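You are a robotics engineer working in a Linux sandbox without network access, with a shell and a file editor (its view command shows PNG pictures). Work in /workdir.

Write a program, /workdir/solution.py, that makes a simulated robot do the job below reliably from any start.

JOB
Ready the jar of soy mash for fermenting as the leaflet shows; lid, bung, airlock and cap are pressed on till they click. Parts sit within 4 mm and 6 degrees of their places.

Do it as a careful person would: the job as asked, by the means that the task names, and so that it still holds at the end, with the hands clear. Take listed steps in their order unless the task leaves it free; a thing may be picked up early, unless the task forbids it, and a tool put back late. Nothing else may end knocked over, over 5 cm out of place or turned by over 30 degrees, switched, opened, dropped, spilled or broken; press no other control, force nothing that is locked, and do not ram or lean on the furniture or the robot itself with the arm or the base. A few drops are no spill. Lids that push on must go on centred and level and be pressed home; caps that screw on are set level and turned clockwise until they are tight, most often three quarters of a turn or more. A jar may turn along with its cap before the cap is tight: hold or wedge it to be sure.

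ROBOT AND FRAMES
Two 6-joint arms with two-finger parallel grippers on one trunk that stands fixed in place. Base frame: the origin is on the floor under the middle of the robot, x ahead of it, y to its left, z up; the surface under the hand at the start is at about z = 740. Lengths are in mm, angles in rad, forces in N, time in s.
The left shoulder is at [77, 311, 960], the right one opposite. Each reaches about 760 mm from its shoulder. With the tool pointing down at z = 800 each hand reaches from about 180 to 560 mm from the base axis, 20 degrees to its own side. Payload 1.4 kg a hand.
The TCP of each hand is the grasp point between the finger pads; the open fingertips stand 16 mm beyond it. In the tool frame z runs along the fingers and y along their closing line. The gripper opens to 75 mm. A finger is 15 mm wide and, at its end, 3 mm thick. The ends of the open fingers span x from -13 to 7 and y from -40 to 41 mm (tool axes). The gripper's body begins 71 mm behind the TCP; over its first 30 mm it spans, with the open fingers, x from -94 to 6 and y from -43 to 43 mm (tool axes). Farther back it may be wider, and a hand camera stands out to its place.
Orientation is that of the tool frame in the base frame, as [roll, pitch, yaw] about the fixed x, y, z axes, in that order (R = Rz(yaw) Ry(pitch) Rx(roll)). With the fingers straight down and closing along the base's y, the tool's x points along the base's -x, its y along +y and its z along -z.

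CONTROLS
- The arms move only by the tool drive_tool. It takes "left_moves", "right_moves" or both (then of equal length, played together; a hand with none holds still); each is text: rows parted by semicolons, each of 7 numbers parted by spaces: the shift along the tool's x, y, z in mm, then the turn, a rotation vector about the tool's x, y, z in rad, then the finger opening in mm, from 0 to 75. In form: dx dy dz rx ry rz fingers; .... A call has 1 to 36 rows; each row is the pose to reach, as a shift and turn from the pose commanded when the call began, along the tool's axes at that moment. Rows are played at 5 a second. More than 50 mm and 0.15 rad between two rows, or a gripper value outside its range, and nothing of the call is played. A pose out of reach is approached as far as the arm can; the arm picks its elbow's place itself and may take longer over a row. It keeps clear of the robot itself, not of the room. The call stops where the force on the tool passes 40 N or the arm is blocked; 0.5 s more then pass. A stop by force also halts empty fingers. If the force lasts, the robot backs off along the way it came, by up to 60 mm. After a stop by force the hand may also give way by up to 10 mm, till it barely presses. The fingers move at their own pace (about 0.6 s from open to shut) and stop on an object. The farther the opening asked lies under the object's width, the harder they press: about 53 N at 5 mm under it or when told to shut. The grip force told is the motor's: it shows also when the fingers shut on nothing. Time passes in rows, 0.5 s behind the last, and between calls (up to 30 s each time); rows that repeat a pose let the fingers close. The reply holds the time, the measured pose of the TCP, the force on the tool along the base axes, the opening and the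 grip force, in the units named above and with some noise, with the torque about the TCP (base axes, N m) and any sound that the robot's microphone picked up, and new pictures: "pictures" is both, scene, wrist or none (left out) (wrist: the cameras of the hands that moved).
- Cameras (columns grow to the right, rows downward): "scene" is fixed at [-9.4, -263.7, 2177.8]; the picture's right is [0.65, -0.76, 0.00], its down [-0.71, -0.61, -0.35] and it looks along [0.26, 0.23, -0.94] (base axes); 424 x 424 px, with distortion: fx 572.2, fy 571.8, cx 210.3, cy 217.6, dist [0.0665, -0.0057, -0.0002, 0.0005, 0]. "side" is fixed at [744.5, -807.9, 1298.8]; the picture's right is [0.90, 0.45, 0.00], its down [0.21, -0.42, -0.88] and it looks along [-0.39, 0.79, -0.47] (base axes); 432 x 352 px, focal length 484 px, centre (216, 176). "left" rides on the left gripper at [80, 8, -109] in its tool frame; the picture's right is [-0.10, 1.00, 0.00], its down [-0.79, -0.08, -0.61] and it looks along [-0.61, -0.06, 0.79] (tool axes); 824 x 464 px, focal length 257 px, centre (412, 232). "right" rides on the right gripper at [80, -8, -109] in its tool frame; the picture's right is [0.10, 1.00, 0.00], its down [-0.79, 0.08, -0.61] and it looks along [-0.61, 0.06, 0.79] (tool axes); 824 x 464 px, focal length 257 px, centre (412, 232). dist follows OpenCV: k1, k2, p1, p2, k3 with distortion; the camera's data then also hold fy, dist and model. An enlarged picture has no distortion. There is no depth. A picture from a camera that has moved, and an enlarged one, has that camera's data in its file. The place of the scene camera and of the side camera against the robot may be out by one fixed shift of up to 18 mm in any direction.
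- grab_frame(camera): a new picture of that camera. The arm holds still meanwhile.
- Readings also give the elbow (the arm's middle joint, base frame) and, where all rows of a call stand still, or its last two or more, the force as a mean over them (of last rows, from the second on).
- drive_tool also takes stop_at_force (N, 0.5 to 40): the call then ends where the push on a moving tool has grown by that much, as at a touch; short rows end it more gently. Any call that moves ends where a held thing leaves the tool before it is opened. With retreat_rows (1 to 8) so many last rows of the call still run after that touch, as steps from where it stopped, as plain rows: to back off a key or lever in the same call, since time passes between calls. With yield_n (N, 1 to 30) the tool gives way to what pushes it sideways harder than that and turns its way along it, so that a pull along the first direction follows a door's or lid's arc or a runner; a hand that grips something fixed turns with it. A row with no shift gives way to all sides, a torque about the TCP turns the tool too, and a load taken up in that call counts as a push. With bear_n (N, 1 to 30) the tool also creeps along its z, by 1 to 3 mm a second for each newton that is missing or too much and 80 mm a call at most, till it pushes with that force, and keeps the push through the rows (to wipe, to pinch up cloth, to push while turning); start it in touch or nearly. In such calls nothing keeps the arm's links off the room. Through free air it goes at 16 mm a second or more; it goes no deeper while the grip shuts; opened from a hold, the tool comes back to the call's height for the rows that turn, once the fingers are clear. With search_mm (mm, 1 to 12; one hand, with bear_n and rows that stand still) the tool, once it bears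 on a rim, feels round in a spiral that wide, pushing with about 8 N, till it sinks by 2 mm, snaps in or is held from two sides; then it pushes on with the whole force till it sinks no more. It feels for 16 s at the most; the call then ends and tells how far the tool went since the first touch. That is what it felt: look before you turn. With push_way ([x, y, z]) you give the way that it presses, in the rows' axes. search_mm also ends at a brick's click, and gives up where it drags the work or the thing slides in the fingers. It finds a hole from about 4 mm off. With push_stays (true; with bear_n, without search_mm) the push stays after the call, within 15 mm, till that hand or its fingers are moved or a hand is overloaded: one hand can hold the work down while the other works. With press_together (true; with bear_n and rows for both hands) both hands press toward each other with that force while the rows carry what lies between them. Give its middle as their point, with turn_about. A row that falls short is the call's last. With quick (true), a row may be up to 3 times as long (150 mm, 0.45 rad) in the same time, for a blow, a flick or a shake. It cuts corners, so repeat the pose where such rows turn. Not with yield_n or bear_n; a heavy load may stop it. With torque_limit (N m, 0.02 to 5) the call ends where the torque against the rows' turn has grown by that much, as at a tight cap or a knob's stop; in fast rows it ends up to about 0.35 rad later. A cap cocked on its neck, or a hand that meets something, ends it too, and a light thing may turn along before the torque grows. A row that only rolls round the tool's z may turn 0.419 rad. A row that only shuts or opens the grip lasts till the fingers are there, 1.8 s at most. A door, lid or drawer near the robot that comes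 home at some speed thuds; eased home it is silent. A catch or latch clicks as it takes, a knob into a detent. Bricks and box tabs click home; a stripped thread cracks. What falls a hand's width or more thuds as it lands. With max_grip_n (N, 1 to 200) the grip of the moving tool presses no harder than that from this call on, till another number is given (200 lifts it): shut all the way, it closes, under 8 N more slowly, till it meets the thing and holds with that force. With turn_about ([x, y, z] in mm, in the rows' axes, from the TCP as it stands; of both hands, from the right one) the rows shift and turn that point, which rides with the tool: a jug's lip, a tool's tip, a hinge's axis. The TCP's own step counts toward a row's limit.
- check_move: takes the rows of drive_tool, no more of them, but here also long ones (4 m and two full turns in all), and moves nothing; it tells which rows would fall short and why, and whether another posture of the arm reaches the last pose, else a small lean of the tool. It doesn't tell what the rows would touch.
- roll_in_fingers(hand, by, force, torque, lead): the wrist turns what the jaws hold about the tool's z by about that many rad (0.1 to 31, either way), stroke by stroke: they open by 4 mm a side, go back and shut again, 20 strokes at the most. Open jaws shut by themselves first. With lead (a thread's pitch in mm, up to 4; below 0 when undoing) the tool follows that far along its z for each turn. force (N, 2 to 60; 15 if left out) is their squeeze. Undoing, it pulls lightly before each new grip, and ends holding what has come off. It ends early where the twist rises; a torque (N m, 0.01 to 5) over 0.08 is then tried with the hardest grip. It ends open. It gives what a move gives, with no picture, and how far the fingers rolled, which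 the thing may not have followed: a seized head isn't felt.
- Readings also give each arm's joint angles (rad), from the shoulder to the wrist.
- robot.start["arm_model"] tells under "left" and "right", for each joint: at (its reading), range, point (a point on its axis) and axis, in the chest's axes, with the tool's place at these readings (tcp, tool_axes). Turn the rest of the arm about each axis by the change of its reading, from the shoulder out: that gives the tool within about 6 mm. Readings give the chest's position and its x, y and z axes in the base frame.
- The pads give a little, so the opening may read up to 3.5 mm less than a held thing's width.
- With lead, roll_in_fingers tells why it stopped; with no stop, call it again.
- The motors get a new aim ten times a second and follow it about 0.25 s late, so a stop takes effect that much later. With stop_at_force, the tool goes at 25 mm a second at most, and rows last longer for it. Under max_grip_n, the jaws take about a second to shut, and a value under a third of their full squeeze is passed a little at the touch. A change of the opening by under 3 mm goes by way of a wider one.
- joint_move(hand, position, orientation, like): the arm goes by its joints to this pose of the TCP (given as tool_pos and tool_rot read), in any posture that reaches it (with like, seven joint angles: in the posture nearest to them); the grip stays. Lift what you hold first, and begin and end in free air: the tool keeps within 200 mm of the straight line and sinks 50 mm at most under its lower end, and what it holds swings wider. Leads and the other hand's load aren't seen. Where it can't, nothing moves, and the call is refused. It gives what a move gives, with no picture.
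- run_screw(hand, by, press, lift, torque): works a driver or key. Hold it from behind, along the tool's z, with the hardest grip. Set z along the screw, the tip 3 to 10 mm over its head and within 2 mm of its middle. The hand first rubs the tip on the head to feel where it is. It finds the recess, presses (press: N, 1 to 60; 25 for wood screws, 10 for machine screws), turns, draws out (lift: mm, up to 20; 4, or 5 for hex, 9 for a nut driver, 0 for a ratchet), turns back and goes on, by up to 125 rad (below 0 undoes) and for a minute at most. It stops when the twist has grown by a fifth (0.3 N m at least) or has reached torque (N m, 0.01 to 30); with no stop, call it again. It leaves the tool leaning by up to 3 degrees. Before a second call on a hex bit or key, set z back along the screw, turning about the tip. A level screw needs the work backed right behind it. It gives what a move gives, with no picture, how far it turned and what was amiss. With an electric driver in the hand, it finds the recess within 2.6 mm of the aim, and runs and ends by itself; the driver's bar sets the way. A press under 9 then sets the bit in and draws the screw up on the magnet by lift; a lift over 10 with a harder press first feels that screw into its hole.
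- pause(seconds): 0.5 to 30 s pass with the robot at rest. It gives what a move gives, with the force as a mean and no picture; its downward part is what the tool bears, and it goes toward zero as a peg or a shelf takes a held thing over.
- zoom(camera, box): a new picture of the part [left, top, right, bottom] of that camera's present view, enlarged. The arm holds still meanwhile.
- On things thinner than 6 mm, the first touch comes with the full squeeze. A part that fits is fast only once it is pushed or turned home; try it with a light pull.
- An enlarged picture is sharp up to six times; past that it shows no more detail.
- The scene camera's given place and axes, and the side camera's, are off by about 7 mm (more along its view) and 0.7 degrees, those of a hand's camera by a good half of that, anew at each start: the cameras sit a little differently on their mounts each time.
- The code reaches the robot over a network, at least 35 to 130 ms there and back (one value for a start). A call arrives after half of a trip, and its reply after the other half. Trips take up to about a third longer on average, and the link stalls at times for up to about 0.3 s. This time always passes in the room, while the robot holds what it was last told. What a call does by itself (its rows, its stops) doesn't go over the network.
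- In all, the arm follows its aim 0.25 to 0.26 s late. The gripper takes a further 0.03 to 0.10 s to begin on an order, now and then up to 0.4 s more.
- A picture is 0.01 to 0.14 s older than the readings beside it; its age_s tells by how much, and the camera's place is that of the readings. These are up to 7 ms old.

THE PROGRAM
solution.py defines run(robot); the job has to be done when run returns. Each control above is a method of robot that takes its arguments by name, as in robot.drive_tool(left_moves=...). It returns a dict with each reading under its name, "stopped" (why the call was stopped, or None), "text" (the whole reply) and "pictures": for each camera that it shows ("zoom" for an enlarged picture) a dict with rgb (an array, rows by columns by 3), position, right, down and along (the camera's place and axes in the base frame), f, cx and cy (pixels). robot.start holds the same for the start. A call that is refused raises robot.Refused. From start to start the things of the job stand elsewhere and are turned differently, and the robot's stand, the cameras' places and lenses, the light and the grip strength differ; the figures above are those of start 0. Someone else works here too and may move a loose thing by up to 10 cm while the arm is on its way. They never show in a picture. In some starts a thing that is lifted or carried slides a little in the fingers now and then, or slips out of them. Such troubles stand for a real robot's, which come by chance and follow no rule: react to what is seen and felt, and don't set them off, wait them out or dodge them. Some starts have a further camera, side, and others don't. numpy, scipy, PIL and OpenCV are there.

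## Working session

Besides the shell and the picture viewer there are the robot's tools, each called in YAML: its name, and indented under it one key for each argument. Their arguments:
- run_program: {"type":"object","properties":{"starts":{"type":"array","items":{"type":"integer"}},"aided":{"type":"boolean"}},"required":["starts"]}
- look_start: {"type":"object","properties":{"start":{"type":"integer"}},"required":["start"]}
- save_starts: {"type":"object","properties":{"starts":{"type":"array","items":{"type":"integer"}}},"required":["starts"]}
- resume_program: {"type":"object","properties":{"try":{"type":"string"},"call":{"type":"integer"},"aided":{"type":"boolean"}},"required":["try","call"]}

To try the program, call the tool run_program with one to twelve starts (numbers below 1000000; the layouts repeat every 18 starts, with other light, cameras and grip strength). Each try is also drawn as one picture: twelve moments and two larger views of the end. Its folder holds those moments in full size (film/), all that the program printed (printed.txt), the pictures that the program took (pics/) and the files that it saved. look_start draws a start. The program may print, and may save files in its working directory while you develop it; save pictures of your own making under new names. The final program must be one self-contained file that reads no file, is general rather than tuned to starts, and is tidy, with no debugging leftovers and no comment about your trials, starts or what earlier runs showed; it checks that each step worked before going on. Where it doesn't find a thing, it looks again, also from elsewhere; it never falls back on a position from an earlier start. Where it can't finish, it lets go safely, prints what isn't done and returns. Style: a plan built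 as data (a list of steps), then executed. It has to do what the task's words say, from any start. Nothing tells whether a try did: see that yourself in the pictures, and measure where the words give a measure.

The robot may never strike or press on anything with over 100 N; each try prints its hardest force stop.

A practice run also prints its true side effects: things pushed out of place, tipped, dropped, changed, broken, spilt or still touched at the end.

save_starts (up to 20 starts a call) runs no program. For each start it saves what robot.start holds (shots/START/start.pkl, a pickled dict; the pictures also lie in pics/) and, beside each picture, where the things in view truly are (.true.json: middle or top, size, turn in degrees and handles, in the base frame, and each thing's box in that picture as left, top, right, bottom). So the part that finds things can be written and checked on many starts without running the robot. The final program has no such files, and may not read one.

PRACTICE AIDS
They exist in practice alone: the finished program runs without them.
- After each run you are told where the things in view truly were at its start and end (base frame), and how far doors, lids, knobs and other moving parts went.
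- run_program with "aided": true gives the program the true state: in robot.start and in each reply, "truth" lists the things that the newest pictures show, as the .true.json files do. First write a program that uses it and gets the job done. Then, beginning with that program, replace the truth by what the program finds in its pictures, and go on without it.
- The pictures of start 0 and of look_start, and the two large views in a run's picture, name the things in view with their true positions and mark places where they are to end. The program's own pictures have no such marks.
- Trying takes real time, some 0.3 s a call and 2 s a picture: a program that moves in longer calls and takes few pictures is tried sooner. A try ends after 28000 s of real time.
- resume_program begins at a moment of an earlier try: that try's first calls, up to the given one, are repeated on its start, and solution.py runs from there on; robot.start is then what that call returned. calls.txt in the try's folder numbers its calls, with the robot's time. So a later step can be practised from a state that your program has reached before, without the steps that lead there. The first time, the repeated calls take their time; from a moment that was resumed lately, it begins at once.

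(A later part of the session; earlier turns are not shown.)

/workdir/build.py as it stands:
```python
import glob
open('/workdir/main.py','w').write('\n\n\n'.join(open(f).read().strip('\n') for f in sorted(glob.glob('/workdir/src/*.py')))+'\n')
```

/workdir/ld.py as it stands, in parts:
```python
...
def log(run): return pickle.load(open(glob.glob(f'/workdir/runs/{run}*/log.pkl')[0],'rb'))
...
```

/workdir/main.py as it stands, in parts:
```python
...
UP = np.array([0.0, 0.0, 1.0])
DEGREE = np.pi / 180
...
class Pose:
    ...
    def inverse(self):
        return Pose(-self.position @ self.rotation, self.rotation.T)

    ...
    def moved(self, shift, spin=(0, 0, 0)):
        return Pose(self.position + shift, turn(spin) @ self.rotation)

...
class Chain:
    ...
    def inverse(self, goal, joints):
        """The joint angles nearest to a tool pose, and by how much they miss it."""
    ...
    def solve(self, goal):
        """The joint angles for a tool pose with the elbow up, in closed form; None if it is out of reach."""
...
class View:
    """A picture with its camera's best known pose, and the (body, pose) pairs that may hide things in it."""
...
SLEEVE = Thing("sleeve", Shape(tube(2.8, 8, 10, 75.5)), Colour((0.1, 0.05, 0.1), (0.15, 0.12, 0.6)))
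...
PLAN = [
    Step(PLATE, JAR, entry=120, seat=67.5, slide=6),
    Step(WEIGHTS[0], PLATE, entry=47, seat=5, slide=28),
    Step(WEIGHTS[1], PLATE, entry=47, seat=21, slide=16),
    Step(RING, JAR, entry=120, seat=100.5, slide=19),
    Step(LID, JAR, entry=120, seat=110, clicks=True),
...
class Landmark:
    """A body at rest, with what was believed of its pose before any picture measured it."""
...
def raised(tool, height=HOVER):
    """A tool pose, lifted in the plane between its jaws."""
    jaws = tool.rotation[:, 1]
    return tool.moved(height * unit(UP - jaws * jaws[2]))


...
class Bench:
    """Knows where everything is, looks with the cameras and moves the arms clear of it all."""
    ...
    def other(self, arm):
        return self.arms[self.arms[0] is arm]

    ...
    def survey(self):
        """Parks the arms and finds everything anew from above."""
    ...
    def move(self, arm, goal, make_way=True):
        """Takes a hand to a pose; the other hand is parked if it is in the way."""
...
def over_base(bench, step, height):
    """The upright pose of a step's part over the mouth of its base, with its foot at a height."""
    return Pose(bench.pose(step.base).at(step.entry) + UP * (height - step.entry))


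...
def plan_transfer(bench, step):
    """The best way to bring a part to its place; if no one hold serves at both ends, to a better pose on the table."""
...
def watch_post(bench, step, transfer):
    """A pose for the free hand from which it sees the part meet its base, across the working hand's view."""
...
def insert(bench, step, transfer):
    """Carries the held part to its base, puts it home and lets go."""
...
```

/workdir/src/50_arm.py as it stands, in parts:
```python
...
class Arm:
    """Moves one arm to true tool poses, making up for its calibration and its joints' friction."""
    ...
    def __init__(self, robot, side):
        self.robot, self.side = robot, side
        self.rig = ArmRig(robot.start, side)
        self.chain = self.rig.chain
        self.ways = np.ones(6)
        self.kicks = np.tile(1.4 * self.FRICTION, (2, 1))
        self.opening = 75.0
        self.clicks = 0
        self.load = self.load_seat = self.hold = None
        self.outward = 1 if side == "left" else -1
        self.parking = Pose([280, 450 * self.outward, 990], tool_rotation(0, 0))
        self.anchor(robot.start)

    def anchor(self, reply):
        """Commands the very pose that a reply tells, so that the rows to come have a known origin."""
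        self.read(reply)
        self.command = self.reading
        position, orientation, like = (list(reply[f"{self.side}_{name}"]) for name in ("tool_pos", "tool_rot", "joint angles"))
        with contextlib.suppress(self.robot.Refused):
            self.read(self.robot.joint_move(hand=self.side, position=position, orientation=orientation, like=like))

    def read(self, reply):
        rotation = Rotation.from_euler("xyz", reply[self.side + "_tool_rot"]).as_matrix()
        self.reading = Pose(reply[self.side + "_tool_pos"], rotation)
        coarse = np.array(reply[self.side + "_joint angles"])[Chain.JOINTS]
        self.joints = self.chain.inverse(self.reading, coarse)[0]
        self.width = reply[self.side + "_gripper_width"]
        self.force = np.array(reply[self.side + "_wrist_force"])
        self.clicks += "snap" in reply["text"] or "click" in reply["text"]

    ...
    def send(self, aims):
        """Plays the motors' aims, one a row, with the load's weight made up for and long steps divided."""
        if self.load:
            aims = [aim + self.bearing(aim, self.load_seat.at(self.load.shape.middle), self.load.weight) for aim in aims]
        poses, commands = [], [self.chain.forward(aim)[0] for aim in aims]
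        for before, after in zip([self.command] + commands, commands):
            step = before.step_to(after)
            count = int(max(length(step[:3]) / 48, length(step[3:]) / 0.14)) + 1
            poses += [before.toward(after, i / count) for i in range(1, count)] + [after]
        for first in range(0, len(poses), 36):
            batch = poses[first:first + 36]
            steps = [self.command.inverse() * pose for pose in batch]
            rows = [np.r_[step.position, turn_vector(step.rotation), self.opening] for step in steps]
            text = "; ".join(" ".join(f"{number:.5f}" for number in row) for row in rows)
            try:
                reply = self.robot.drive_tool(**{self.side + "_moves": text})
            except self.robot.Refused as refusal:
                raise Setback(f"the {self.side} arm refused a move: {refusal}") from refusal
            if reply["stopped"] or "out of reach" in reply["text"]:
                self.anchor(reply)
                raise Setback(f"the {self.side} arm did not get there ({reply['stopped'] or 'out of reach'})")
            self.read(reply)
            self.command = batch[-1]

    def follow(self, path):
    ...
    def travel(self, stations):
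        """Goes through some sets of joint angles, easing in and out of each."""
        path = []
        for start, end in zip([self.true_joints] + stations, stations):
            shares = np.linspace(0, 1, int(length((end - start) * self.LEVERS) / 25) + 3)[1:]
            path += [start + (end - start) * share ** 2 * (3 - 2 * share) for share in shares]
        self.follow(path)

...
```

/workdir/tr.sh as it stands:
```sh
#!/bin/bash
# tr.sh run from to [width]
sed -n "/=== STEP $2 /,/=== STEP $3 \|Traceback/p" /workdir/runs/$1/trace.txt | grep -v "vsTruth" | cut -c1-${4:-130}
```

```bash
cd /workdir; python3 - <<'E'
def sub(f,a,b,n=1):
    s=open(f).read();assert s.count(a)>=1,(f,a);open(f,'w').write(s.replace(a,b,n))
a='src/50_arm.py'
s=open(a).read();i=s.index('        self.anchor(robot.start)');j=s.index('    def read(')
s=s[:i]+'''        self.read(robot.start)
        self.command, self.adrift = self.reading, True

    def anchor(self):
        """Commands the very pose that was last read, so that the rows to come have a known origin."""
        angles = Rotation.from_matrix(self.reading.rotation).as_euler("xyz")
        with contextlib.suppress(self.robot.Refused):
            reply = self.robot.joint_move(hand=self.side, position=self.reading.position.tolist(),
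                                          orientation=angles.tolist(), like=np.insert(self.joints, 2, 0).tolist())
            self.command, self.adrift = self.reading, False
            self.read(reply)

'''+s[j:]
open(a,'w').write(s)
sub(a,'''            if reply["stopped"] or "out of reach" in reply["text"]:
                self.anchor(reply)
''','''            self.read(reply)
            if reply["stopped"] or "out of reach" in reply["text"]:
                self.command, self.adrift = self.reading, True
''')
sub(a,'''            self.read(reply)
            self.command = batch[-1]
''','''            self.command = batch[-1]
''')
sub(a,'''        path = []
        for start, end in zip([self.true_joints] + stations''','''        if self.adrift:
            self.anchor()
        path = []
        for start, end in zip([self.true_joints] + stations''')
E
python3 build.py; cat > t11.py <<'E'
from ld import *
import main
class Fake:
    Refused=KeyError
    def __init__(s,st): s.start=st
def fake_send(self,aims,**o):
    self.joints=aims[-1].copy();self.rows=getattr(self,'rows',0)+len(aims)
Arm.send=fake_send;Arm.anchor=lambda s:None
def desc(arm,t):
    z=t.axis;return 'az%4.0f p%3.0f q%s'%(np.arctan2(z[1],z[0])/DEGREE,np.arccos(-z[2])/DEGREE,arm.chain.solve(t).round(1))
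for run in sys.argv[1:]:
  d=log(run);main.take_overview=lambda r,rig:View(d['over'],rig)
  B=Bench(Fake(d['start']));t0=time.time();B.survey();print(run,'survey %.0fs'%(time.time()-t0),[t.name for t in B.SEARCH_ORDER+[SLEEVE] if t not in B.marks])
  for step in PLAN:
    for k in range(3):
      t0=time.time();T=None
      try:
        T=plan_transfer(B,step);t1=time.time()
        T.arm.opening=75;B.move(T.arm,raised(T.pick));T.arm.load=step.part;T.arm.load_seat=T.pick.inverse()*B.marks[step.part].pose;T.arm.width=T.hold.site.width
        B.move(T.arm,T.place.moved(UP*(step.entry+25-step.seat-step.slide)));t2=time.time()
        W=watch_post(B,step,T) if T.final else B.other(T.arm).parking;B.move(B.other(T.arm),W);T.arm.load=None
      except Setback as e:
        print(step.part.name,e)
        for a in B.arms: a.load=None
        B.marks[step.part]=Landmark(over_base(B,step,step.seat));break
      print('%-8s'%step.part.name[-8:],T.arm.side[0],'F' if T.final else 's','c%.1f h%.0f/%.0f ph%4.0f'%(T.cost,T.hold.site.height,T.hold.site.aside,T.hold.pitch/DEGREE),desc(T.arm,T.pick)[:12],'|',desc(T.arm,T.place)[:12],'W',W.position.round(),desc(B.other(T.arm),W)[:12],'%.1f %.1f %.1f'%(t1-t0,t2-t1,time.time()-t2))
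      if T.final: B.marks[step.part]=Landmark(over_base(B,step,step.seat));break
      B.marks[step.part]=Landmark(T.place*T.arm.load_seat)
E
ls runs | grep "^0\(19\|20\)"; (python3 t11.py 020_start108 020_start110 > /tmp/a.txt 2>&1 &  python3 t11.py 020_start114 020_start125 > /tmp/b.txt 2>&1; wait); cat /tmp/a.txt /tmp/b.txt
```

```text
019_start100
019_start104
020_start108
020_start110
020_start112
020_start114
020_start115
020_start120
020_start125
020_start108 survey 26s []
ng plate l F c0.6 h39/0 ph  36 az  20 p 36  | az -36 p 36  W [392. -92. 925.] az  50 p 40  1.8 0.7 0.9
t weight l F c1.5 h15/0 ph  30 az  23 p 30  | az -36 p 30  W [350. -25. 919.] az  20 p 40  1.9 1.0 1.1
d weight l F c1.3 h15/0 ph  36 az  -3 p 36  | az -36 p 36  W [ 488. -134.  919.] az  90 p 40  1.8 3.3 5.1
ing ring l F c1.8 h12/51 ph  36 az -14 p 32  | az -24 p 36  W [374. -72. 925.] az  40 p 40  4.8 0.9 1.1
lid      r F c1.0 h25/0 ph  36 az  17 p 36  | az  36 p 36  W [413. 149. 924.] az -60 p 40  2.9 5.9 1.3
bung     r F c2.0 h22/0 ph  36 az  31 p 36  | az  36 p 36  W [413. 149. 944.] az -60 p 40  5.0 1.4 0.9
airlock  r F c0.8 h50/0 ph  36 az   9 p 36  | az  36 p 36  W [413. 149. 955.] az -60 p 40  5.0 1.2 1.0
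float    r F c1.3 h25/0 ph  36 az  -4 p 35  | az  36 p 36  W [ 413.  149. 1000.] az -60 p 40  3.9 1.9 0.8
cap      r F c2.0 h12/0 ph  36 az  21 p 36  | az  36 p 36  W [ 462.  170. 1000.] az -80 p 40  5.4 1.9 0.8
rmometer r s c16.0 h28/0 ph -90 az -36 p  4  | az  -0 p  0  W [280. 450. 990.] az   0 p  0  20.3 1.0 0.1
rmometer r F c8.9 h60/0 ph  78 az -66 p 13  | az  96 p 78  W [454. 118. 879.] az -40 p 40  2.6 2.5 1.6
020_start110 survey 28s []
ng plate l F c0.5 h39/0 ph  36 az  12 p 36  | az -24 p 36  W [424. -60. 923.] az  60 p 40  2.2 0.7 0.9
t weight l F c1.4 h15/0 ph  30 az  -3 p 30  | az -24 p 30  W [371.  -0. 918.] az  30 p 40  2.0 1.3 1.3
d weight l F c1.3 h15/0 ph  30 az  20 p 30  | az -24 p 30  W [371.  -0. 918.] az  30 p 40  2.5 2.3 0.9
ing ring l F c2.0 h12/-51 ph  36 az -24 p 36  | az -36 p 36  W [ 396. -110.  942.] az  60 p 40  4.1 3.9 0.9
lid      r F c1.7 h25/0 ph  36 az  13 p 36  | az  36 p 36  W [426. 199. 925.] az -60 p 40  2.0 6.4 1.0
bung     r F c2.7 h22/0 ph  42 az   6 p 42  | az  48 p 42  W [426. 199. 945.] az -60 p 40  3.5 1.5 0.9
airlock  r F c1.6 h50/0 ph  42 az  12 p 43  | az  36 p 42  W [426. 199. 956.] az -60 p 40  4.2 1.4 1.0
float    r F c2.3 h25/0 ph  42 az -16 p 42  | az  36 p 42  W [ 426.  199. 1001.] az -60 p 40  3.3 1.7 0.6
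cap      r F c2.9 h12/0 ph  42 az  40 p 42  | az  36 p 42  W [ 300.   99. 1020.] az -10 p 40  5.0 1.7 0.9
rmometer r F c2.8 h60/0 ph  54 az 153 p 40  | az  60 p 54  W [385.  61. 880.] az -30 p 40  2.9 1.5 1.2
/workdir/t11.py:10: RuntimeWarning: invalid value encountered in arccos
  z=t.axis;return 'az%4.0f p%3.0f q%s'%(np.arctan2(z[1],z[0])/DEGREE,np.arccos(-z[2])/DEGREE,arm.chain.solve(t).round(1))
020_start114 survey 24s []
ng plate l F c0.8 h39/0 ph  36 az  -1 p 25  | az -36 p 36  W [ 399. -118.  924.] az  50 p 40  1.9 0.8 1.1
t weight l F c1.7 h15/0 ph  30 az   3 p 30  | az -24 p 30  W [367. -76. 918.] az  30 p 40  2.2 1.2 1.0
d weight l F c1.5 h15/0 ph  36 az  -9 p 36  | az -36 p 36  W [ 497. -159.  918.] az  90 p 40  2.7 2.1 1.9
ing ring l F c2.0 h12/51 ph  36 az  -9 p 36  | az -24 p 36  W [381. -99. 924.] az  40 p 40  3.6 0.7 1.0
lid      r F c0.8 h25/0 ph  36 az  17 p 36  | az  36 p 36  W [420. 125. 924.] az -60 p 40  2.1 5.4 1.2
bung     r s c10.0 h22/0 ph -90 az 173 p  0  | az-167 pnan  W [280. 450. 990.] az   0 p  0  32.8 0.7 0.1
bung     r F c2.8 h22/0 ph  48 az  63 p 42  | az  36 p 48  W [470. 146. 944.] az -80 p 40  3.5 2.2 1.0
airlock  r F c0.6 h50/0 ph  36 az   2 p 36  | az  36 p 36  W [420. 125. 955.] az -60 p 40  5.9 1.2 1.0
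float    r F c1.3 h25/0 ph  36 az   5 p 36  | az  36 p 36  W [ 420.  125. 1000.] az -60 p 40  4.5 1.7 0.7
cap      r F c2.2 h12/0 ph  36 az  56 p 19  | az  36 p 36  W [ 470.  146. 1000.] az -80 p 40  4.6 2.1 0.7
rmometer r s c9.7 h28/0 ph 120 az  20 p 27  | az  90 p 30  W [280. 450. 990.] az   0 p  0  32.6 1.6 0.1
rmometer r F c2.1 h60/0 ph  48 az -88 p 42  | az  72 p 48  W [385. -33. 879.] az -20 p 40  2.9 1.2 1.2
020_start125 survey 26s []
ng plate l F c0.5 h39/0 ph  36 az   9 p 36  | az -24 p 36  W [427. -68. 925.] az  60 p 40  1.7 0.8 1.0
t weight l F c1.5 h15/0 ph  30 az   9 p 30  | az -24 p 30  W [388. -32. 920.] az  40 p 40  2.9 0.9 0.8
d weight l F c1.3 h15/0 ph  30 az   3 p 30  | az -24 p 30  W [388. -32. 920.] az  40 p 40  2.4 1.6 0.7
ing ring l F c2.0 h12/-51 ph  36 az -17 p 36  | az -36 p 36  W [ 399. -118.  944.] az  60 p 40  4.0 1.7 0.8
lid      r F c1.5 h25/0 ph  36 az  23 p 36  | az  36 p 36  W [427. 190. 924.] az -60 p 40  2.1 7.0 0.9
bung     r F c2.7 h22/0 ph  36 az  -8 p 36  | az  36 p 36  W [427. 190. 944.] az -60 p 40  2.8 1.5 1.0
airlock  r F c1.4 h50/0 ph  42 az  -8 p 42  | az  36 p 42  W [427. 190. 955.] az -60 p 40  3.8 1.4 0.7
float    r F c2.3 h25/0 ph  42 az  45 p 42  | az  36 p 42  W [ 427.  190. 1000.] az -60 p 40  2.4 1.2 0.4
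cap      r F c2.6 h12/0 ph  42 az  -1 p 42  | az  36 p 42  W [ 301.   89. 1019.] az -10 p 40  3.3 1.7 0.7
rmometer r s c9.2 h28/0 ph -78 az -17 p 14  | az  60 p 12  W [280. 450. 990.] az   0 p  0  26.8 1.0 0.1
rmometer r F c2.3 h60/0 ph  48 az  55 p 42  | az  48 p 48  W [376.  74. 880.] az -40 p 40  2.8 2.2 1.2
```

run_program:
  starts: [126,127,128,129,132,134]
  aided: true

```text
start 126: the program ran to its end; ended at 577 s after 228 calls; force stops 0; side effects: none; picture: runs/025_start126/film.png
truly, at the start (base frame, mm): mash jar middle [522.0, 8.0, 800.0], turned 4.0 degrees; pressing plate middle [556.0, 442.0, 773.0], turned -173.0 degrees; stoneware weight middle [421.0, 416.0, 758.0], turned -91.0 degrees; stoneware weight middle [560.0, 283.0, 758.0], turned 146.0 degrees; sealing ring middle [487.0, 173.0, 753.0], turned 4.0 degrees; airlock float middle [476.0, -343.0, 764.0], turned 13.0 degrees; dial thermometer middle [482.0, -261.0, 766.0], turned -126.0 degrees; jar lid middle [521.0, -130.0, 765.0], turned -90.0 degrees; bored bung middle [338.0, -178.0, 751.0], turned 48.0 degrees; airlock middle [614.0, -285.0, 773.0], turned -167.0 degrees; airlock cap middle [393.0, -260.0, 757.0], turned 87.0 degrees; airlock board middle [483.0, -210.0, 765.0], turned -90.0 degrees; weight board middle [480.0, 321.0, 745.0], turned -91.0 degrees
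truly, at the end (base frame, mm): mash jar middle [529.0, 38.0, 800.0], turned -2.0 degrees; pressing plate middle [517.0, 34.0, 829.0], turned 128.0 degrees; stoneware weight middle [517.0, 35.0, 819.0], turned -161.0 degrees; stoneware weight middle [518.0, 33.0, 835.0], turned 142.0 degrees; sealing ring middle [444.0, 124.0, 744.0], turned 9.0 degrees; airlock float middle [476.0, -343.0, 764.0], turned 13.0 degrees; dial thermometer middle [482.0, -261.0, 766.0], turned -126.0 degrees; jar lid middle [521.0, -130.0, 765.0], turned -90.0 degrees; bored bung middle [338.0, -178.0, 751.0], turned 48.0 degrees; airlock middle [614.0, -285.0, 773.0], turned -167.0 degrees; airlock cap middle [393.0, -260.0, 757.0], turned 87.0 degrees; weight board middle [480.0, 321.0, 745.0], turned -91.0 degrees; airlock board middle [483.0, -210.0, 765.0], turned -90.0 degrees
Setback: the sealing ring is not where it was.
Setback: the fingers missed the sealing ring.
Setback: the fingers missed the sealing ring.
Setback: the fingers missed the sealing ring.

start 127: the program ran to its end; ended at 874 s after 448 calls; force stops 0; side effects: jar airlock is still touched; picture: runs/025_start127/film.png
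truly, at the start (base frame, mm): mash jar middle [538.0, -53.0, 800.0], turned -87.0 degrees; pressing plate middle [646.0, 280.0, 771.0], turned -76.0 degrees; stoneware weight middle [473.0, 285.0, 758.0], turned -90.0 degrees; stoneware weight middle [473.0, 195.0, 758.0], turned -90.0 degrees; sealing ring middle [568.0, 115.0, 754.0], turned -90.0 degrees; airlock float middle [563.0, -472.0, 754.0], turned -78.0 degrees; dial thermometer middle [294.0, -205.0, 774.0], turned -134.0 degrees; jar lid middle [567.0, -228.0, 765.0], turned -89.0 degrees; bored bung middle [452.0, -266.0, 761.0], turned 169.0 degrees; airlock middle [442.0, -358.0, 783.0], turned -1.0 degrees; airlock cap middle [649.0, -425.0, 747.0], turned -134.0 degrees; airlock board middle [530.0, -308.0, 765.0], turned -89.0 degrees; weight board middle [533.0, 190.0, 745.0], turned -90.0 degrees
truly, at the end (base frame, mm): mash jar middle [538.0, -53.0, 800.0], turned -87.0 degrees; pressing plate middle [537.0, -36.0, 829.0], turned -113.0 degrees; stoneware weight middle [537.0, -36.0, 819.0], turned -121.0 degrees; stoneware weight middle [538.0, -36.0, 835.0], turned -108.0 degrees; sealing ring middle [537.0, -36.0, 844.0], turned -106.0 degrees; airlock float middle [276.0, -448.0, 954.0], turned -48.0 degrees; dial thermometer middle [294.0, -205.0, 774.0], turned -134.0 degrees; jar lid middle [538.0, -36.0, 864.0], turned -59.0 degrees; bored bung middle [255.0, -447.0, 926.0], turned 163.0 degrees; airlock middle [269.0, -448.0, 945.0], turned 27.0 degrees; airlock cap middle [649.0, -425.0, 747.0], turned -134.0 degrees; airlock board middle [530.0, -308.0, 765.0], turned -89.0 degrees; weight board middle [533.0, 190.0, 745.0], turned -90.0 degrees
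Setback: the float is not to be seen in its place.
Setback: the float is not to be seen.
Setback: the float is not to be seen.
Setback: the float is not to be seen.

start 128: the program ran to its end; ended at 992 s after 462 calls; force stops 0; side effects: none; picture: runs/025_start128/film.png
truly, at the start (base frame, mm): mash jar middle [514.0, 45.0, 800.0], turned -82.0 degrees; pressing plate middle [528.0, 380.0, 773.0], turned -90.0 degrees; stoneware weight middle [423.0, 385.0, 758.0], turned -90.0 degrees; stoneware weight middle [423.0, 295.0, 758.0], turned -90.0 degrees; sealing ring middle [518.0, 215.0, 754.0], turned -90.0 degrees; airlock float middle [583.0, -372.0, 754.0], turned -101.0 degrees; dial thermometer middle [238.0, -96.0, 750.0], turned -108.0 degrees; jar lid middle [529.0, -148.0, 765.0], turned -19.0 degrees; bored bung middle [394.0, -254.0, 761.0], turned 5.0 degrees; airlock middle [574.0, -250.0, 783.0], turned 23.0 degrees; airlock cap middle [329.0, -120.0, 747.0], turned 49.0 degrees; weight board middle [483.0, 290.0, 745.0], turned -90.0 degrees; airlock board middle [483.0, -210.0, 765.0], turned -90.0 degrees
truly, at the end (base frame, mm): mash jar middle [514.0, 45.0, 800.0], turned -82.0 degrees; pressing plate middle [513.0, 64.0, 829.0], turned -119.0 degrees; stoneware weight middle [514.0, 64.0, 819.0], turned -133.0 degrees; stoneware weight middle [514.0, 64.0, 835.0], turned -70.0 degrees; sealing ring middle [511.0, 61.0, 844.0], turned -107.0 degrees; airlock float middle [293.0, 170.0, 754.0], turned 13.0 degrees; dial thermometer middle [238.0, -96.0, 750.0], turned -108.0 degrees; jar lid middle [512.0, 61.0, 864.0], turned 5.0 degrees; bored bung middle [322.0, 184.0, 757.0], turned -5.0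 degrees; airlock middle [320.0, 160.0, 757.0], turned -5.0 degrees; airlock cap middle [329.0, -120.0, 747.0], turned 49.0 degrees; weight board middle [483.0, 290.0, 745.0], turned -90.0 degrees; airlock board middle [483.0, -210.0, 765.0], turned -90.0 degrees
Setback: the lid does not come into line.
Setback: the float is not to be seen in its place.
Setback: the left arm did not get there (out of reach).
Setback: the left arm did not get there (out of reach).
Setback: the left arm did not get there (out of reach).

start 129: the program ran to its end; ended at 767 s after 378 calls; force stops 0; side effects: none; picture: runs/025_start129/film.png
truly, at the start (base frame, mm): mash jar middle [554.0, 52.0, 800.0], turned -83.0 degrees; pressing plate middle [676.0, 345.0, 763.0], turned 27.0 degrees; stoneware weight middle [473.0, 385.0, 758.0], turned -90.0 degrees; stoneware weight middle [473.0, 295.0, 758.0], turned -90.0 degrees; sealing ring middle [568.0, 215.0, 754.0], turned -90.0 degrees; airlock float middle [464.0, -41.0, 754.0], turned 8.0 degrees; dial thermometer middle [623.0, -342.0, 766.0], turned 174.0 degrees; jar lid middle [614.0, -125.0, 765.0], turned 91.0 degrees; bored bung middle [460.0, -213.0, 761.0], turned -100.0 degrees; airlock middle [399.0, -134.0, 773.0], turned 116.0 degrees; airlock cap middle [396.0, -312.0, 747.0], turned 179.0 degrees; weight board middle [533.0, 290.0, 745.0], turned -90.0 degrees
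truly, at the end (base frame, mm): mash jar middle [554.0, 52.0, 800.0], turned -83.0 degrees; pressing plate middle [551.0, 68.0, 829.0], turned -7.0 degrees; stoneware weight middle [550.0, 68.0, 835.0], turned -119.0 degrees; stoneware weight middle [551.0, 68.0, 819.0], turned -98.0 degrees; sealing ring middle [552.0, 68.0, 844.0], turned -106.0 degrees; airlock float middle [553.0, 68.0, 915.0], turned -27.0 degrees; dial thermometer middle [623.0, -342.0, 766.0], turned 174.0 degrees; jar lid middle [552.0, 68.0, 864.0], turned 110.0 degrees; bored bung middle [552.0, 68.0, 880.0], turned -79.0 degrees; airlock middle [552.0, 68.0, 904.0], turned 126.0 degrees; airlock cap middle [396.0, -312.0, 747.0], turned 179.0 degrees; weight board middle [533.0, 290.0, 745.0], turned -90.0 degrees; airlock board middle [533.0, -210.0, 765.0], turned -90.0 degrees
Setback: the float is not where it was.
Setback: the float cannot be taken as it lies.
Setback: the float is not to be seen.
Setback: the float is not to be seen.

start 132: the program ran to its end; ended at 844 s after 393 calls; force stops 0; side effects: none; picture: runs/025_start132/film.png
truly, at the start (base frame, mm): mash jar middle [515.0, -14.0, 800.0], turned -69.0 degrees; pressing plate middle [595.0, 288.0, 771.0], turned -5.0 degrees; stoneware weight middle [423.0, 335.0, 758.0], turned -90.0 degrees; stoneware weight middle [423.0, 245.0, 758.0], turned -90.0 degrees; sealing ring middle [518.0, 165.0, 754.0], turned -90.0 degrees; airlock float middle [329.0, -188.0, 754.0], turned -127.0 degrees; dial thermometer middle [578.0, -482.0, 756.0], turned 106.0 degrees; jar lid middle [555.0, -194.0, 765.0], turned 171.0 degrees; bored bung middle [366.0, -306.0, 754.0], turned 93.0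 degrees; airlock middle [451.0, -297.0, 783.0], turned 133.0 degrees; airlock cap middle [404.0, -405.0, 754.0], turned -108.0 degrees; weight board middle [483.0, 240.0, 745.0], turned -90.0 degrees; airlock board middle [483.0, -260.0, 765.0], turned -90.0 degrees
truly, at the end (base frame, mm): mash jar middle [515.0, -14.0, 800.0], turned -69.0 degrees; pressing plate middle [511.0, 2.0, 829.0], turned -38.0 degrees; stoneware weight middle [512.0, 1.0, 819.0], turned -90.0 degrees; stoneware weight middle [512.0, 2.0, 835.0], turned -83.0 degrees; sealing ring middle [508.0, 2.0, 844.0], turned -108.0 degrees; airlock float middle [508.0, 0.0, 915.0], turned -134.0 degrees; dial thermometer middle [578.0, -482.0, 756.0], turned 106.0 degrees; jar lid middle [509.0, 1.0, 864.0], turned -164.0 degrees; bored bung middle [509.0, 1.0, 880.0], turned -26.0 degrees; airlock middle [509.0, 1.0, 904.0], turned 169.0 degrees; airlock cap middle [404.0, -405.0, 754.0], turned -108.0 degrees; weight board middle [483.0, 240.0, 745.0], turned -90.0 degrees; airlock board middle [483.0, -260.0, 765.0], turned -90.0 degrees
truly, parts that move: gift box inner wall turns from 90 (shut) to 0 (open) degrees: -0 at the start, -0 to -0 on the way, -0 at the end
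Setback: the float cannot be taken as it lies.
Setback: the float is not to be seen.
Setback: the float is not to be seen.
Setback: the float is not to be seen.

start 134: the program ran to its end; ended at 839 s after 381 calls; force stops 0; side effects: jar airlock is still touched; picture: runs/025_start134/film.png
truly, at the start (base frame, mm): mash jar middle [500.0, -132.0, 800.0], turned -172.0 degrees; pressing plate middle [615.0, 206.0, 769.0], turned 138.0 degrees; stoneware weight middle [423.0, 235.0, 758.0], turned -90.0 degrees; stoneware weight middle [423.0, 145.0, 758.0], turned -90.0 degrees; sealing ring middle [518.0, 65.0, 754.0], turned -90.0 degrees; airlock float middle [411.0, -527.0, 754.0], turned 77.0 degrees; dial thermometer middle [565.0, -258.0, 756.0], turned 144.0 degrees; jar lid middle [609.0, -389.0, 761.0], turned -171.0 degrees; bored bung middle [467.0, -532.0, 751.0], turned -174.0 degrees; airlock middle [433.0, -342.0, 783.0], turned 89.0 degrees; airlock cap middle [465.0, -464.0, 757.0], turned 85.0 degrees; weight board middle [483.0, 140.0, 745.0], turned -90.0 degrees; airlock board middle [472.0, -354.0, 765.0], turned -88.0 degrees
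truly, at the end (base frame, mm): mash jar middle [499.0, -132.0, 800.0], turned -172.0 degrees; pressing plate middle [513.0, -129.0, 829.0], turned 95.0 degrees; stoneware weight middle [513.0, -128.0, 819.0], turned -115.0 degrees; stoneware weight middle [513.0, -129.0, 835.0], turned -112.0 degrees; sealing ring middle [515.0, -130.0, 844.0], turned -101.0 degrees; airlock float middle [411.0, -527.0, 754.0], turned 77.0 degrees; dial thermometer middle [565.0, -258.0, 756.0], turned 144.0 degrees; jar lid middle [516.0, -130.0, 864.0], turned -139.0 degrees; bored bung middle [516.0, -130.0, 880.0], turned -125.0 degrees; airlock middle [258.0, -454.0, 967.0], turned -158.0 degrees; airlock cap middle [465.0, -464.0, 757.0], turned 85.0 degrees; airlock board middle [472.0, -354.0, 765.0], turned -88.0 degrees; weight board middle [483.0, 140.0, 745.0], turned -90.0 degrees
Setback: the second weight does not come into line.
Setback: the right arm did not get there (stopped in row 9 (right hand): the held thing left the tool; the commanded pose is now the measured one).
Setback: the airlock is not where it was.
Setback: the right arm did not get there (out of reach).
Setback: the right arm did not get there (out of reach).
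Setback: the right arm did not get there (out of reach).
```

```bash
cd /workdir; ./tr.sh 025_start127 5 8 140 | grep -v "^.\{9,12\} look L... l" | head -90
```

```text
[245 503] === STEP 5 bung real 1276 cpu 155
[245 503] plan bung right final c1.6 h22 ph36 [ 433. -263.  779.] az3 p36 -> [519. -34. 899.] az24 p36
[247 517] look L061 r bung q0.82 d[-0. -0.  0.]
[251 524] settle n=2 [ 0.6 -0.1  0.8 -0.1  0.   0.2]
[252 525] fingers 0 -> 28.2 tool [ 432.8 -263.3  778.4] F [1.4 0.2 0.7]
[253 527] comes_loose True [ 1.5  0.4 16.4]
[257 539] look L062 r lid q0.83 d[-0.  0. -0.]; bung q0.77 d[1.4 0.9 0.3]
[258 539]    held-vs-entry [ 3.2 -1.1 25.6 -0.  -1.4]
[263 552] settle n=3 [ 0.3  0.1  1.2 -0.1 -0.1 -0. ]
[264 552] look L064 r lid q0.77 d[ 0. -0. -0.]; bung q0.77 d[-0.4  0.5  0. ]
[265 552]    held-vs-entry [-1.9 -0.2  2.1 -0.8  1.2]
[267 558] settle n=2 [-0.3 -0.2 -0.1  0.8 -0.7  0.1]
[268 558] look L066 r lid q0.75 d[-0.  0. -0.]; bung q0.76 d[ 0.5 -0.2  0.4]
[269 558]    held-vs-entry [ 0.7 -0.1  3.3 -0.8  0.7]
[271 564] CALL drive_tool None ['heard: snap']
[271 564] lower True vs seat [-0.5 -0.7  0.5 -0.1  0.1] F [-2.9 -1.6  1.3]
[272 565] fingers 36 -> 36.6 tool [517.6 -35.4 898.5] F [ 0.7  0.9 -0.3]
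[275 568] look L069 r lid q0.83 d[0. 0. 0.]; bung q0.89 d[-0.   0.3  0. ]
[275 568] CHECK bung True [ 0.2 -0.2  0.5 -0.9 -0.5]
[275 568] === STEP 6 airlock real 1442 cpu 177
[275 568] plan airlock right final c0.5 h50 ph36 [ 424. -355.  808.] az-13 p36 -> [519. -35. 929.] az36 p36
[277 582] look L070 r airlock q0.91 d[0.4 0.2 0.5]; gh post q0.93; float q0.95; ow post q0.72
[280 590] settle n=1 [-0.4 -0.2  0.7  0.1  0.1 -0.2]
[281 590] fingers 0 -> 32.9 tool [ 424.3 -354.6  808. ] F [-0.6 -0.4 -0.7]
[282 592] comes_loose True [-0.  -0.4 15. ]
[286 605] look L071 r airlock q0.82 d[ 0.3 -1.2 -2. ]; bung q0.91 d[-0.  0.  0.]
[287 605]    held-vs-entry [ 1.2 -2.1 23.2 -0.6  0.2]
[297 622] settle n=8 [ 0.2  0.2 -0.1 -0.3 -0.1 -0.1]
[298 622] look L073 r airlock q0.77 d[0.5 1.2 0.8]; bung q0.91 d[-0. -0. -0.]
[299 622]    held-vs-entry [ 0.3  1.1  3.9  1.9 -1.8]
[311 640] settle n=12 [ 0.2  0.4  0.1 -0.4 -0.5 -0.1]
[312 640] look L075 r airlock q0.84 d[-0.1 -0.2 -0.4]; bung q0.89 d[-0.  0.  0.]
[313 640]    held-vs-entry [-0.3 -0.5  2.4 -0.8  1.8]
[315 647] lower True vs seat [ 0.   0.2  2.1  0.1 -0. ] F [-2.2 -0.7  1.1]
[316 651] CALL drive_tool None ['heard: snap, pop']
[316 651] press 10 moved [-0.2 -0.8 -0.6] F [3.  1.7 1.3] clicks 3
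[317 652] fingers 41 -> 41.0 tool [519.2 -36.  932.1] F [-1.1  0.2 -1.3]
[320 655] look L078 r airlock q0.89 d[1.5 2.1 5.1]; bung q0.66 d[-0.  0. -0.]
[320 655] CHECK airlock True [ 2.1  1.6 -1.3  0.3 -0.3]
[320 655] === STEP 7 float real 1620 cpu 200
[320 655] plan float right final c1.1 h25 ph36 [ 547. -467.  774.] az-37 p36 -> [521. -34. 959.] az36 p36
[322 668] look L079 r float q0.88 d[-0.1  0.2 -0. ]; cap q0.71
[324 674] settle n=0 [ 0.3  0.  -0.4 -0.1 -0.1 -0.1]
[325 675] fingers 0 -> 20.6 tool [ 546.2 -467.4  774.6] F [-0.6  0.1 -0.1]
[326 677] comes_loose True [-0.5 -0.5 13.5]
[331 691] look L080 r airlock q0.89 d[-1.2 -0.9  1.2]; float q0.96 d[ 2.6 -0.6 -1.6]; bung q0.71
[332 691]    held-vs-entry [ 3.9  0.6 16.5 -1.2 -0.4]
[335 701] settle n=1 [-0.3 -0.1 -0.1  0.3  0.2  0.2]
[336 701] look L082 r airlock q0.93 d[-0. -0.  0.]; float q0.98 d[-0.1  0.6 -0. ]; bung q0.70
[337 701]    held-vs-entry [-3.   6.2  5.6 -0.2 -0.2]
[342 711] settle n=4 [-0.2 -0.2  0.4  0.4  0.3  0.2]
[343 711] look L084 r airlock q0.90 d[-0.8  3.4  2.1]; float q0.95 d[ 0.8 -0.8  0. ]; bung q0.72
[344 711]    held-vs-entry [ 0.9 -0.5  2.7 -0.6 -0.4]
[346 717] settle n=2 [-0.  -0.1 -0.3  0.6  0.2 -0. ]
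[347 717] look L086 r airlock q0.91 d[-0.7  3.6  2. ]; float q0.95 d[-0.  -0.1 -0.4]; bung q0.71
[348 717]    held-vs-entry [-0.1  0.1  3.  -0.7 -0.2]
[350 725] lower False vs seat [ 8.5  2.6 42.3  1.  -3.2] F [-1.5 -1.   3.5]
[351 727] comes_loose True [ 0.7 -0.6 17.2]
[353 730] look L088 r airlock q0.92 d[-1.   3.9  2.1]; float q0.96 d[ 0.3 -0.3 -0.4]; bung q0.72
[354 730]    held-vs-entry [ 0.7 -1.9  9.3  0.1  0.2]
[356 736] settle n=1 [ 0.2 -0.2 -0.3 -0.2 -0.2 -0.2]
[357 736] look L090 r airlock q0.89 d[-1.8  3.5  2.4]; float q0.97 d[-0.2 -0.3 -0.7]; bung q0.72
[358 736]    held-vs-entry [-0.3  0.3  2.5  0.5  0.7]
[360 743] lower False vs seat [10.6  3.2 40.5  1.4 -3.1] F [0.8 0.2 4.8]
[361 745] comes_loose True [ 0.3 -1.1 16.8]
[363 747] look L092 r airlock q0.90 d[-0.6  3.   1.9]; float q0.95 d[0.3 0.3 0.6]; bung q0.71
[364 747]    held-vs-entry [ 2.2 -0.6 11.6 -0.3 -0.5]
[365 752] settle n=0 [-0.3  0.1 -0.6  0.1  0.3  0.1]
[366 752] look L094 r airlock q0.89 d[-1.4  3.2  2.6]; float q0.96 d[ 0.2 -0.6 -0.5]; bung q0.73
[367 752]    held-vs-entry [ 0.4 -1.3  3.4  0.2 -0. ]
[369 757] settle n=2 [ 0.1  0.1 -0.4 -0.6 -0.2 -0.3]
[370 757] look L096 r airlock q0.88 d[-0.4  1.7  2.4]; float q0.98 d[-0.2  0.6  0.4]; bung q0.71
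[371 757]    held-vs-entry [ 2.3 -3.5  0.7  0.5 -0.2]
[384 776] settle n=12 [ 0.1  0.8 -1.8 -0.4  0.1 -0.3]
[385 776] look L098 r airlock q0.92 d[ 0.1 -0.   0. ]; float q0.98 d[-0.7  1.2  0.1]; bung q0.72
[386 776]    held-vs-entry [-3.3  4.7  7.   0.4 -0. ]
[392 788] settle n=5 [-0.2  0.1  1.3  0.3  0.1  0.1]
[393 788] look L100 r airlock q0.88 d[-0.2  2.2  1.8]; float q0.97 d[ 0.9 -1.1  0.1]; bung q0.71
[394 788]    held-vs-entry [ 3.2 -5.6  0.1 -0.2 -0.1]
[398 797] settle n=3 [-0.1 -0.1  0.5 -0.2  0.1 -0.3]
[399 797] look L102 r airlock q0.92 d[ 0.  -0.1  0.1]; float q0.97 d[-0.2  0.4  0.2]; bung q0.73
[400 797]    held-vs-entry [ 0.3  0.7  2.3  0.3 -0.1]
[402 804] settle n=2 [-0.1 -0.2  1.2 -0.2  0.   0.1]
[403 804] look L104 r airlock q0.92 d[ 0. -0.  0.]; float q0.96 d[ 0.2 -0.2  0. ]; bung q0.74
[404 804]    held-vs-entry [ 0.3  0.   1.7  0.1 -0.1]
[406 813] lower True vs seat [-0.5 -0.2 18.4 -0.2  0.3] F [-0.1 -0.4 -0.9]
[407 814] fingers 29 -> 21.3 tool [516.9 -37.2 951.7] F [-0.3 -0.4  0.6]
[410 816] look L107 r !airlock q0.32 d[ 0.  0. -0.]; !float q0.34 d[0. 0. 0.]; !bung q0.22
[411 816] look L108 r !airlock q0.34 d[ 0.  0. -0.]; !float q0.33 d[0. 0. 0.]; !bung q0.22
[412 816] SETBACK the float is not to be seen in its place
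```

```bash
cd /workdir; ./tr.sh 025_start134 6 8 140 | grep -v "^.\{9,12\} look L... l" | head -50; echo; ./tr.sh 025_start126 3 4 140 | head -30
```

```text
[345 752] === STEP 6 airlock real 1859 cpu 258
[345 752] plan airlock right final c0.4 h50 ph36 [ 437. -336.  809.] az-1 p36 -> [ 518. -124.  930.] az24 p36
[347 765] look L081 r !airlock q0.14 d[0.6 0.3 0.4]; mometer q0.72; gh post q0.96; ow post q0.76
[347 765] SETBACK the airlock is not where it was
[364 781] survey S082 missing []
[364 781] === STEP 6 airlock real 1932 cpu 283
[364 781] plan airlock right final c1.7 h50 ph48 [ 415. -259.  774.] az103 p43 -> [ 514. -123.  928.] az24 p48
[366 809] look L083 r airlock q0.91 d[-0.3  0.3 -0.4]
[368 815] settle n=0 [0.5 0.5 0.5 0.1 0.  0.2]
[369 817] fingers 0 -> 32.7 tool [ 414.6 -259.5  774.8] F [-0.5  0.8 -0.4]
[370 819] comes_loose True [-0.5 -0.4 15.3]
[372 825] CALL drive_tool None ['right hand out of reach, approached as far as the arm can: row 11 (row 11: joint 4 at its end (1 is at the 
[372 825] SETBACK the right arm did not get there (out of reach)
[374 827] fingers 0 -> 32.7 tool [ 452.8 -269.8  994.5] F [ 0.5  0.2 -1.2]
[375 828] CALL drive_tool None ['right hand out of reach, approached as far as the arm can: row 1 (row 1: joint 4 at its end (1 is at the sh
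[375 828] SETBACK the right arm did not get there (out of reach)
[377 830] fingers 0 -> 32.7 tool [ 452.5 -269.9  996.9] F [ 1.4  0.6 -0.4]
[378 832] CALL drive_tool None ['right hand out of reach, approached as far as the arm can: row 2 (row 2: joint 4 at its end (1 is at the sh
[378 832] SETBACK the right arm did not get there (out of reach)
[381 839] END real 2027 cpu 290

[124 330] === STEP 3 sealing ring real 782 cpu 114
[124 330] plan sealing ring left final c1.9 h12 ph36 [488. 221. 773.] az-4 p32 -> [515.  54. 878.] az-24 p36
[126 347] look L039 l !ng ring q0.08 d[-0.  0. -0.]
[126 347] SETBACK the sealing ring is not where it was
[140 363] survey S040 missing []
[140 363] === STEP 3 sealing ring real 871 cpu 141
[140 363] plan sealing ring right final c2.9 h12 ph36 [458.  72. 761.] az29 p36 -> [ 524. -184.  880.] az12 p36
[143 398] look L041 r ng ring q0.82 d[-0.5  0.7 -2.1]
[157 423] settle n=12 [-31.  -12.7 -65.9  -5.4   7.5   1.6]
[158 425] fingers 0 -> 16.8 tool [489.8  83.5 826.9] F [-0.8 -1.8  2.5]
[158 425] SETBACK the fingers missed the sealing ring
[160 427] fingers 25 -> 24.6 tool [490.4  83.8 827.5] F [ 1.   1.5 -0.1]
[174 440] survey S042 missing ['sleeve']
[174 440] === STEP 3 sealing ring real 1111 cpu 163
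[174 440] plan sealing ring right final c3.2 h12 ph36 [424.  73. 761.] az-9 p37 -> [ 524. -182.  880.] az12 p36
[177 470] look L043 r ng ring q0.84 d[ 0.2 -0.1  0.5]; !lid q0.29
[191 491] settle n=12 [-2.3 -0.3 -5.3  1.5  2.4  0.2]
[192 492] fingers 0 -> 0.0 tool [426.8  74.  767.2] F [2.3 1.1 1.1]
[192 492] SETBACK the fingers missed the sealing ring
[194 495] fingers 8 -> 8.1 tool [426.8  73.8 767.1] F [-0.3  0.6  0. ]
[208 509] survey S044 missing ['sleeve']
[208 509] === STEP 3 sealing ring real 1277 cpu 187
[208 509] plan sealing ring right final c3.2 h12 ph36 [426.  72. 761.] az-7 p36 -> [ 524. -182.  880.] az12 p36
[211 542] look L045 r ng ring q0.83 d[0.1 0.1 0. ]; !lid q0.44
[225 564] settle n=12 [-1.5 -2.9 -5.8  0.5  2.1  0. ]
[226 565] fingers 0 -> 0.0 tool [426.7  74.4 766.6] F [-1.4 -1.8 -0.2]
[226 565] SETBACK the fingers missed the sealing ring
[228 577] END real 1417 cpu 194
```

```bash
cd /workdir; cat sh.py; python3 sh.py 0.55 025_start127:75,76,77,78,80,81,104,105
```

```text
import sys,glob,cv2,numpy as np
# usage: sh.py scale run:idx,idx ...
sc=float(sys.argv[1]);ims=[]
for a in sys.argv[2:]:
    r,idx=a.split(':')
    for i in idx.split(','):
        im=cv2.imread(glob.glob(f'/workdir/runs/{r}/[LS]{int(i):03d}.jpg')[0])
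        if im.shape[1]==824: im=im[:,110:714]
        else: k=464/im.shape[0];im=cv2.resize(im,None,fx=k,fy=k,interpolation=cv2.INTER_AREA)
        im=cv2.resize(im,None,fx=sc,fy=sc,interpolation=cv2.INTER_AREA).copy();cv2.putText(im,r[-3:]+':'+i,(3,14),0,.5,(0,255,255),1);ims.append(im)
cols=min(len(ims),max(1,int(1850/ims[0].shape[1])));h=max(i.shape[0] for i in ims);w=max(i.shape[1] for i in ims)
M=np.zeros((h*((len(ims)+cols-1)//cols),w*cols,3),np.uint8)
for k,i in enumerate(ims): M[h*(k//cols):h*(k//cols)+i.shape[0],w*(k%cols):w*(k%cols)+i.shape[1]]=i
cv2.imwrite('/tmp/a.png',M)
```

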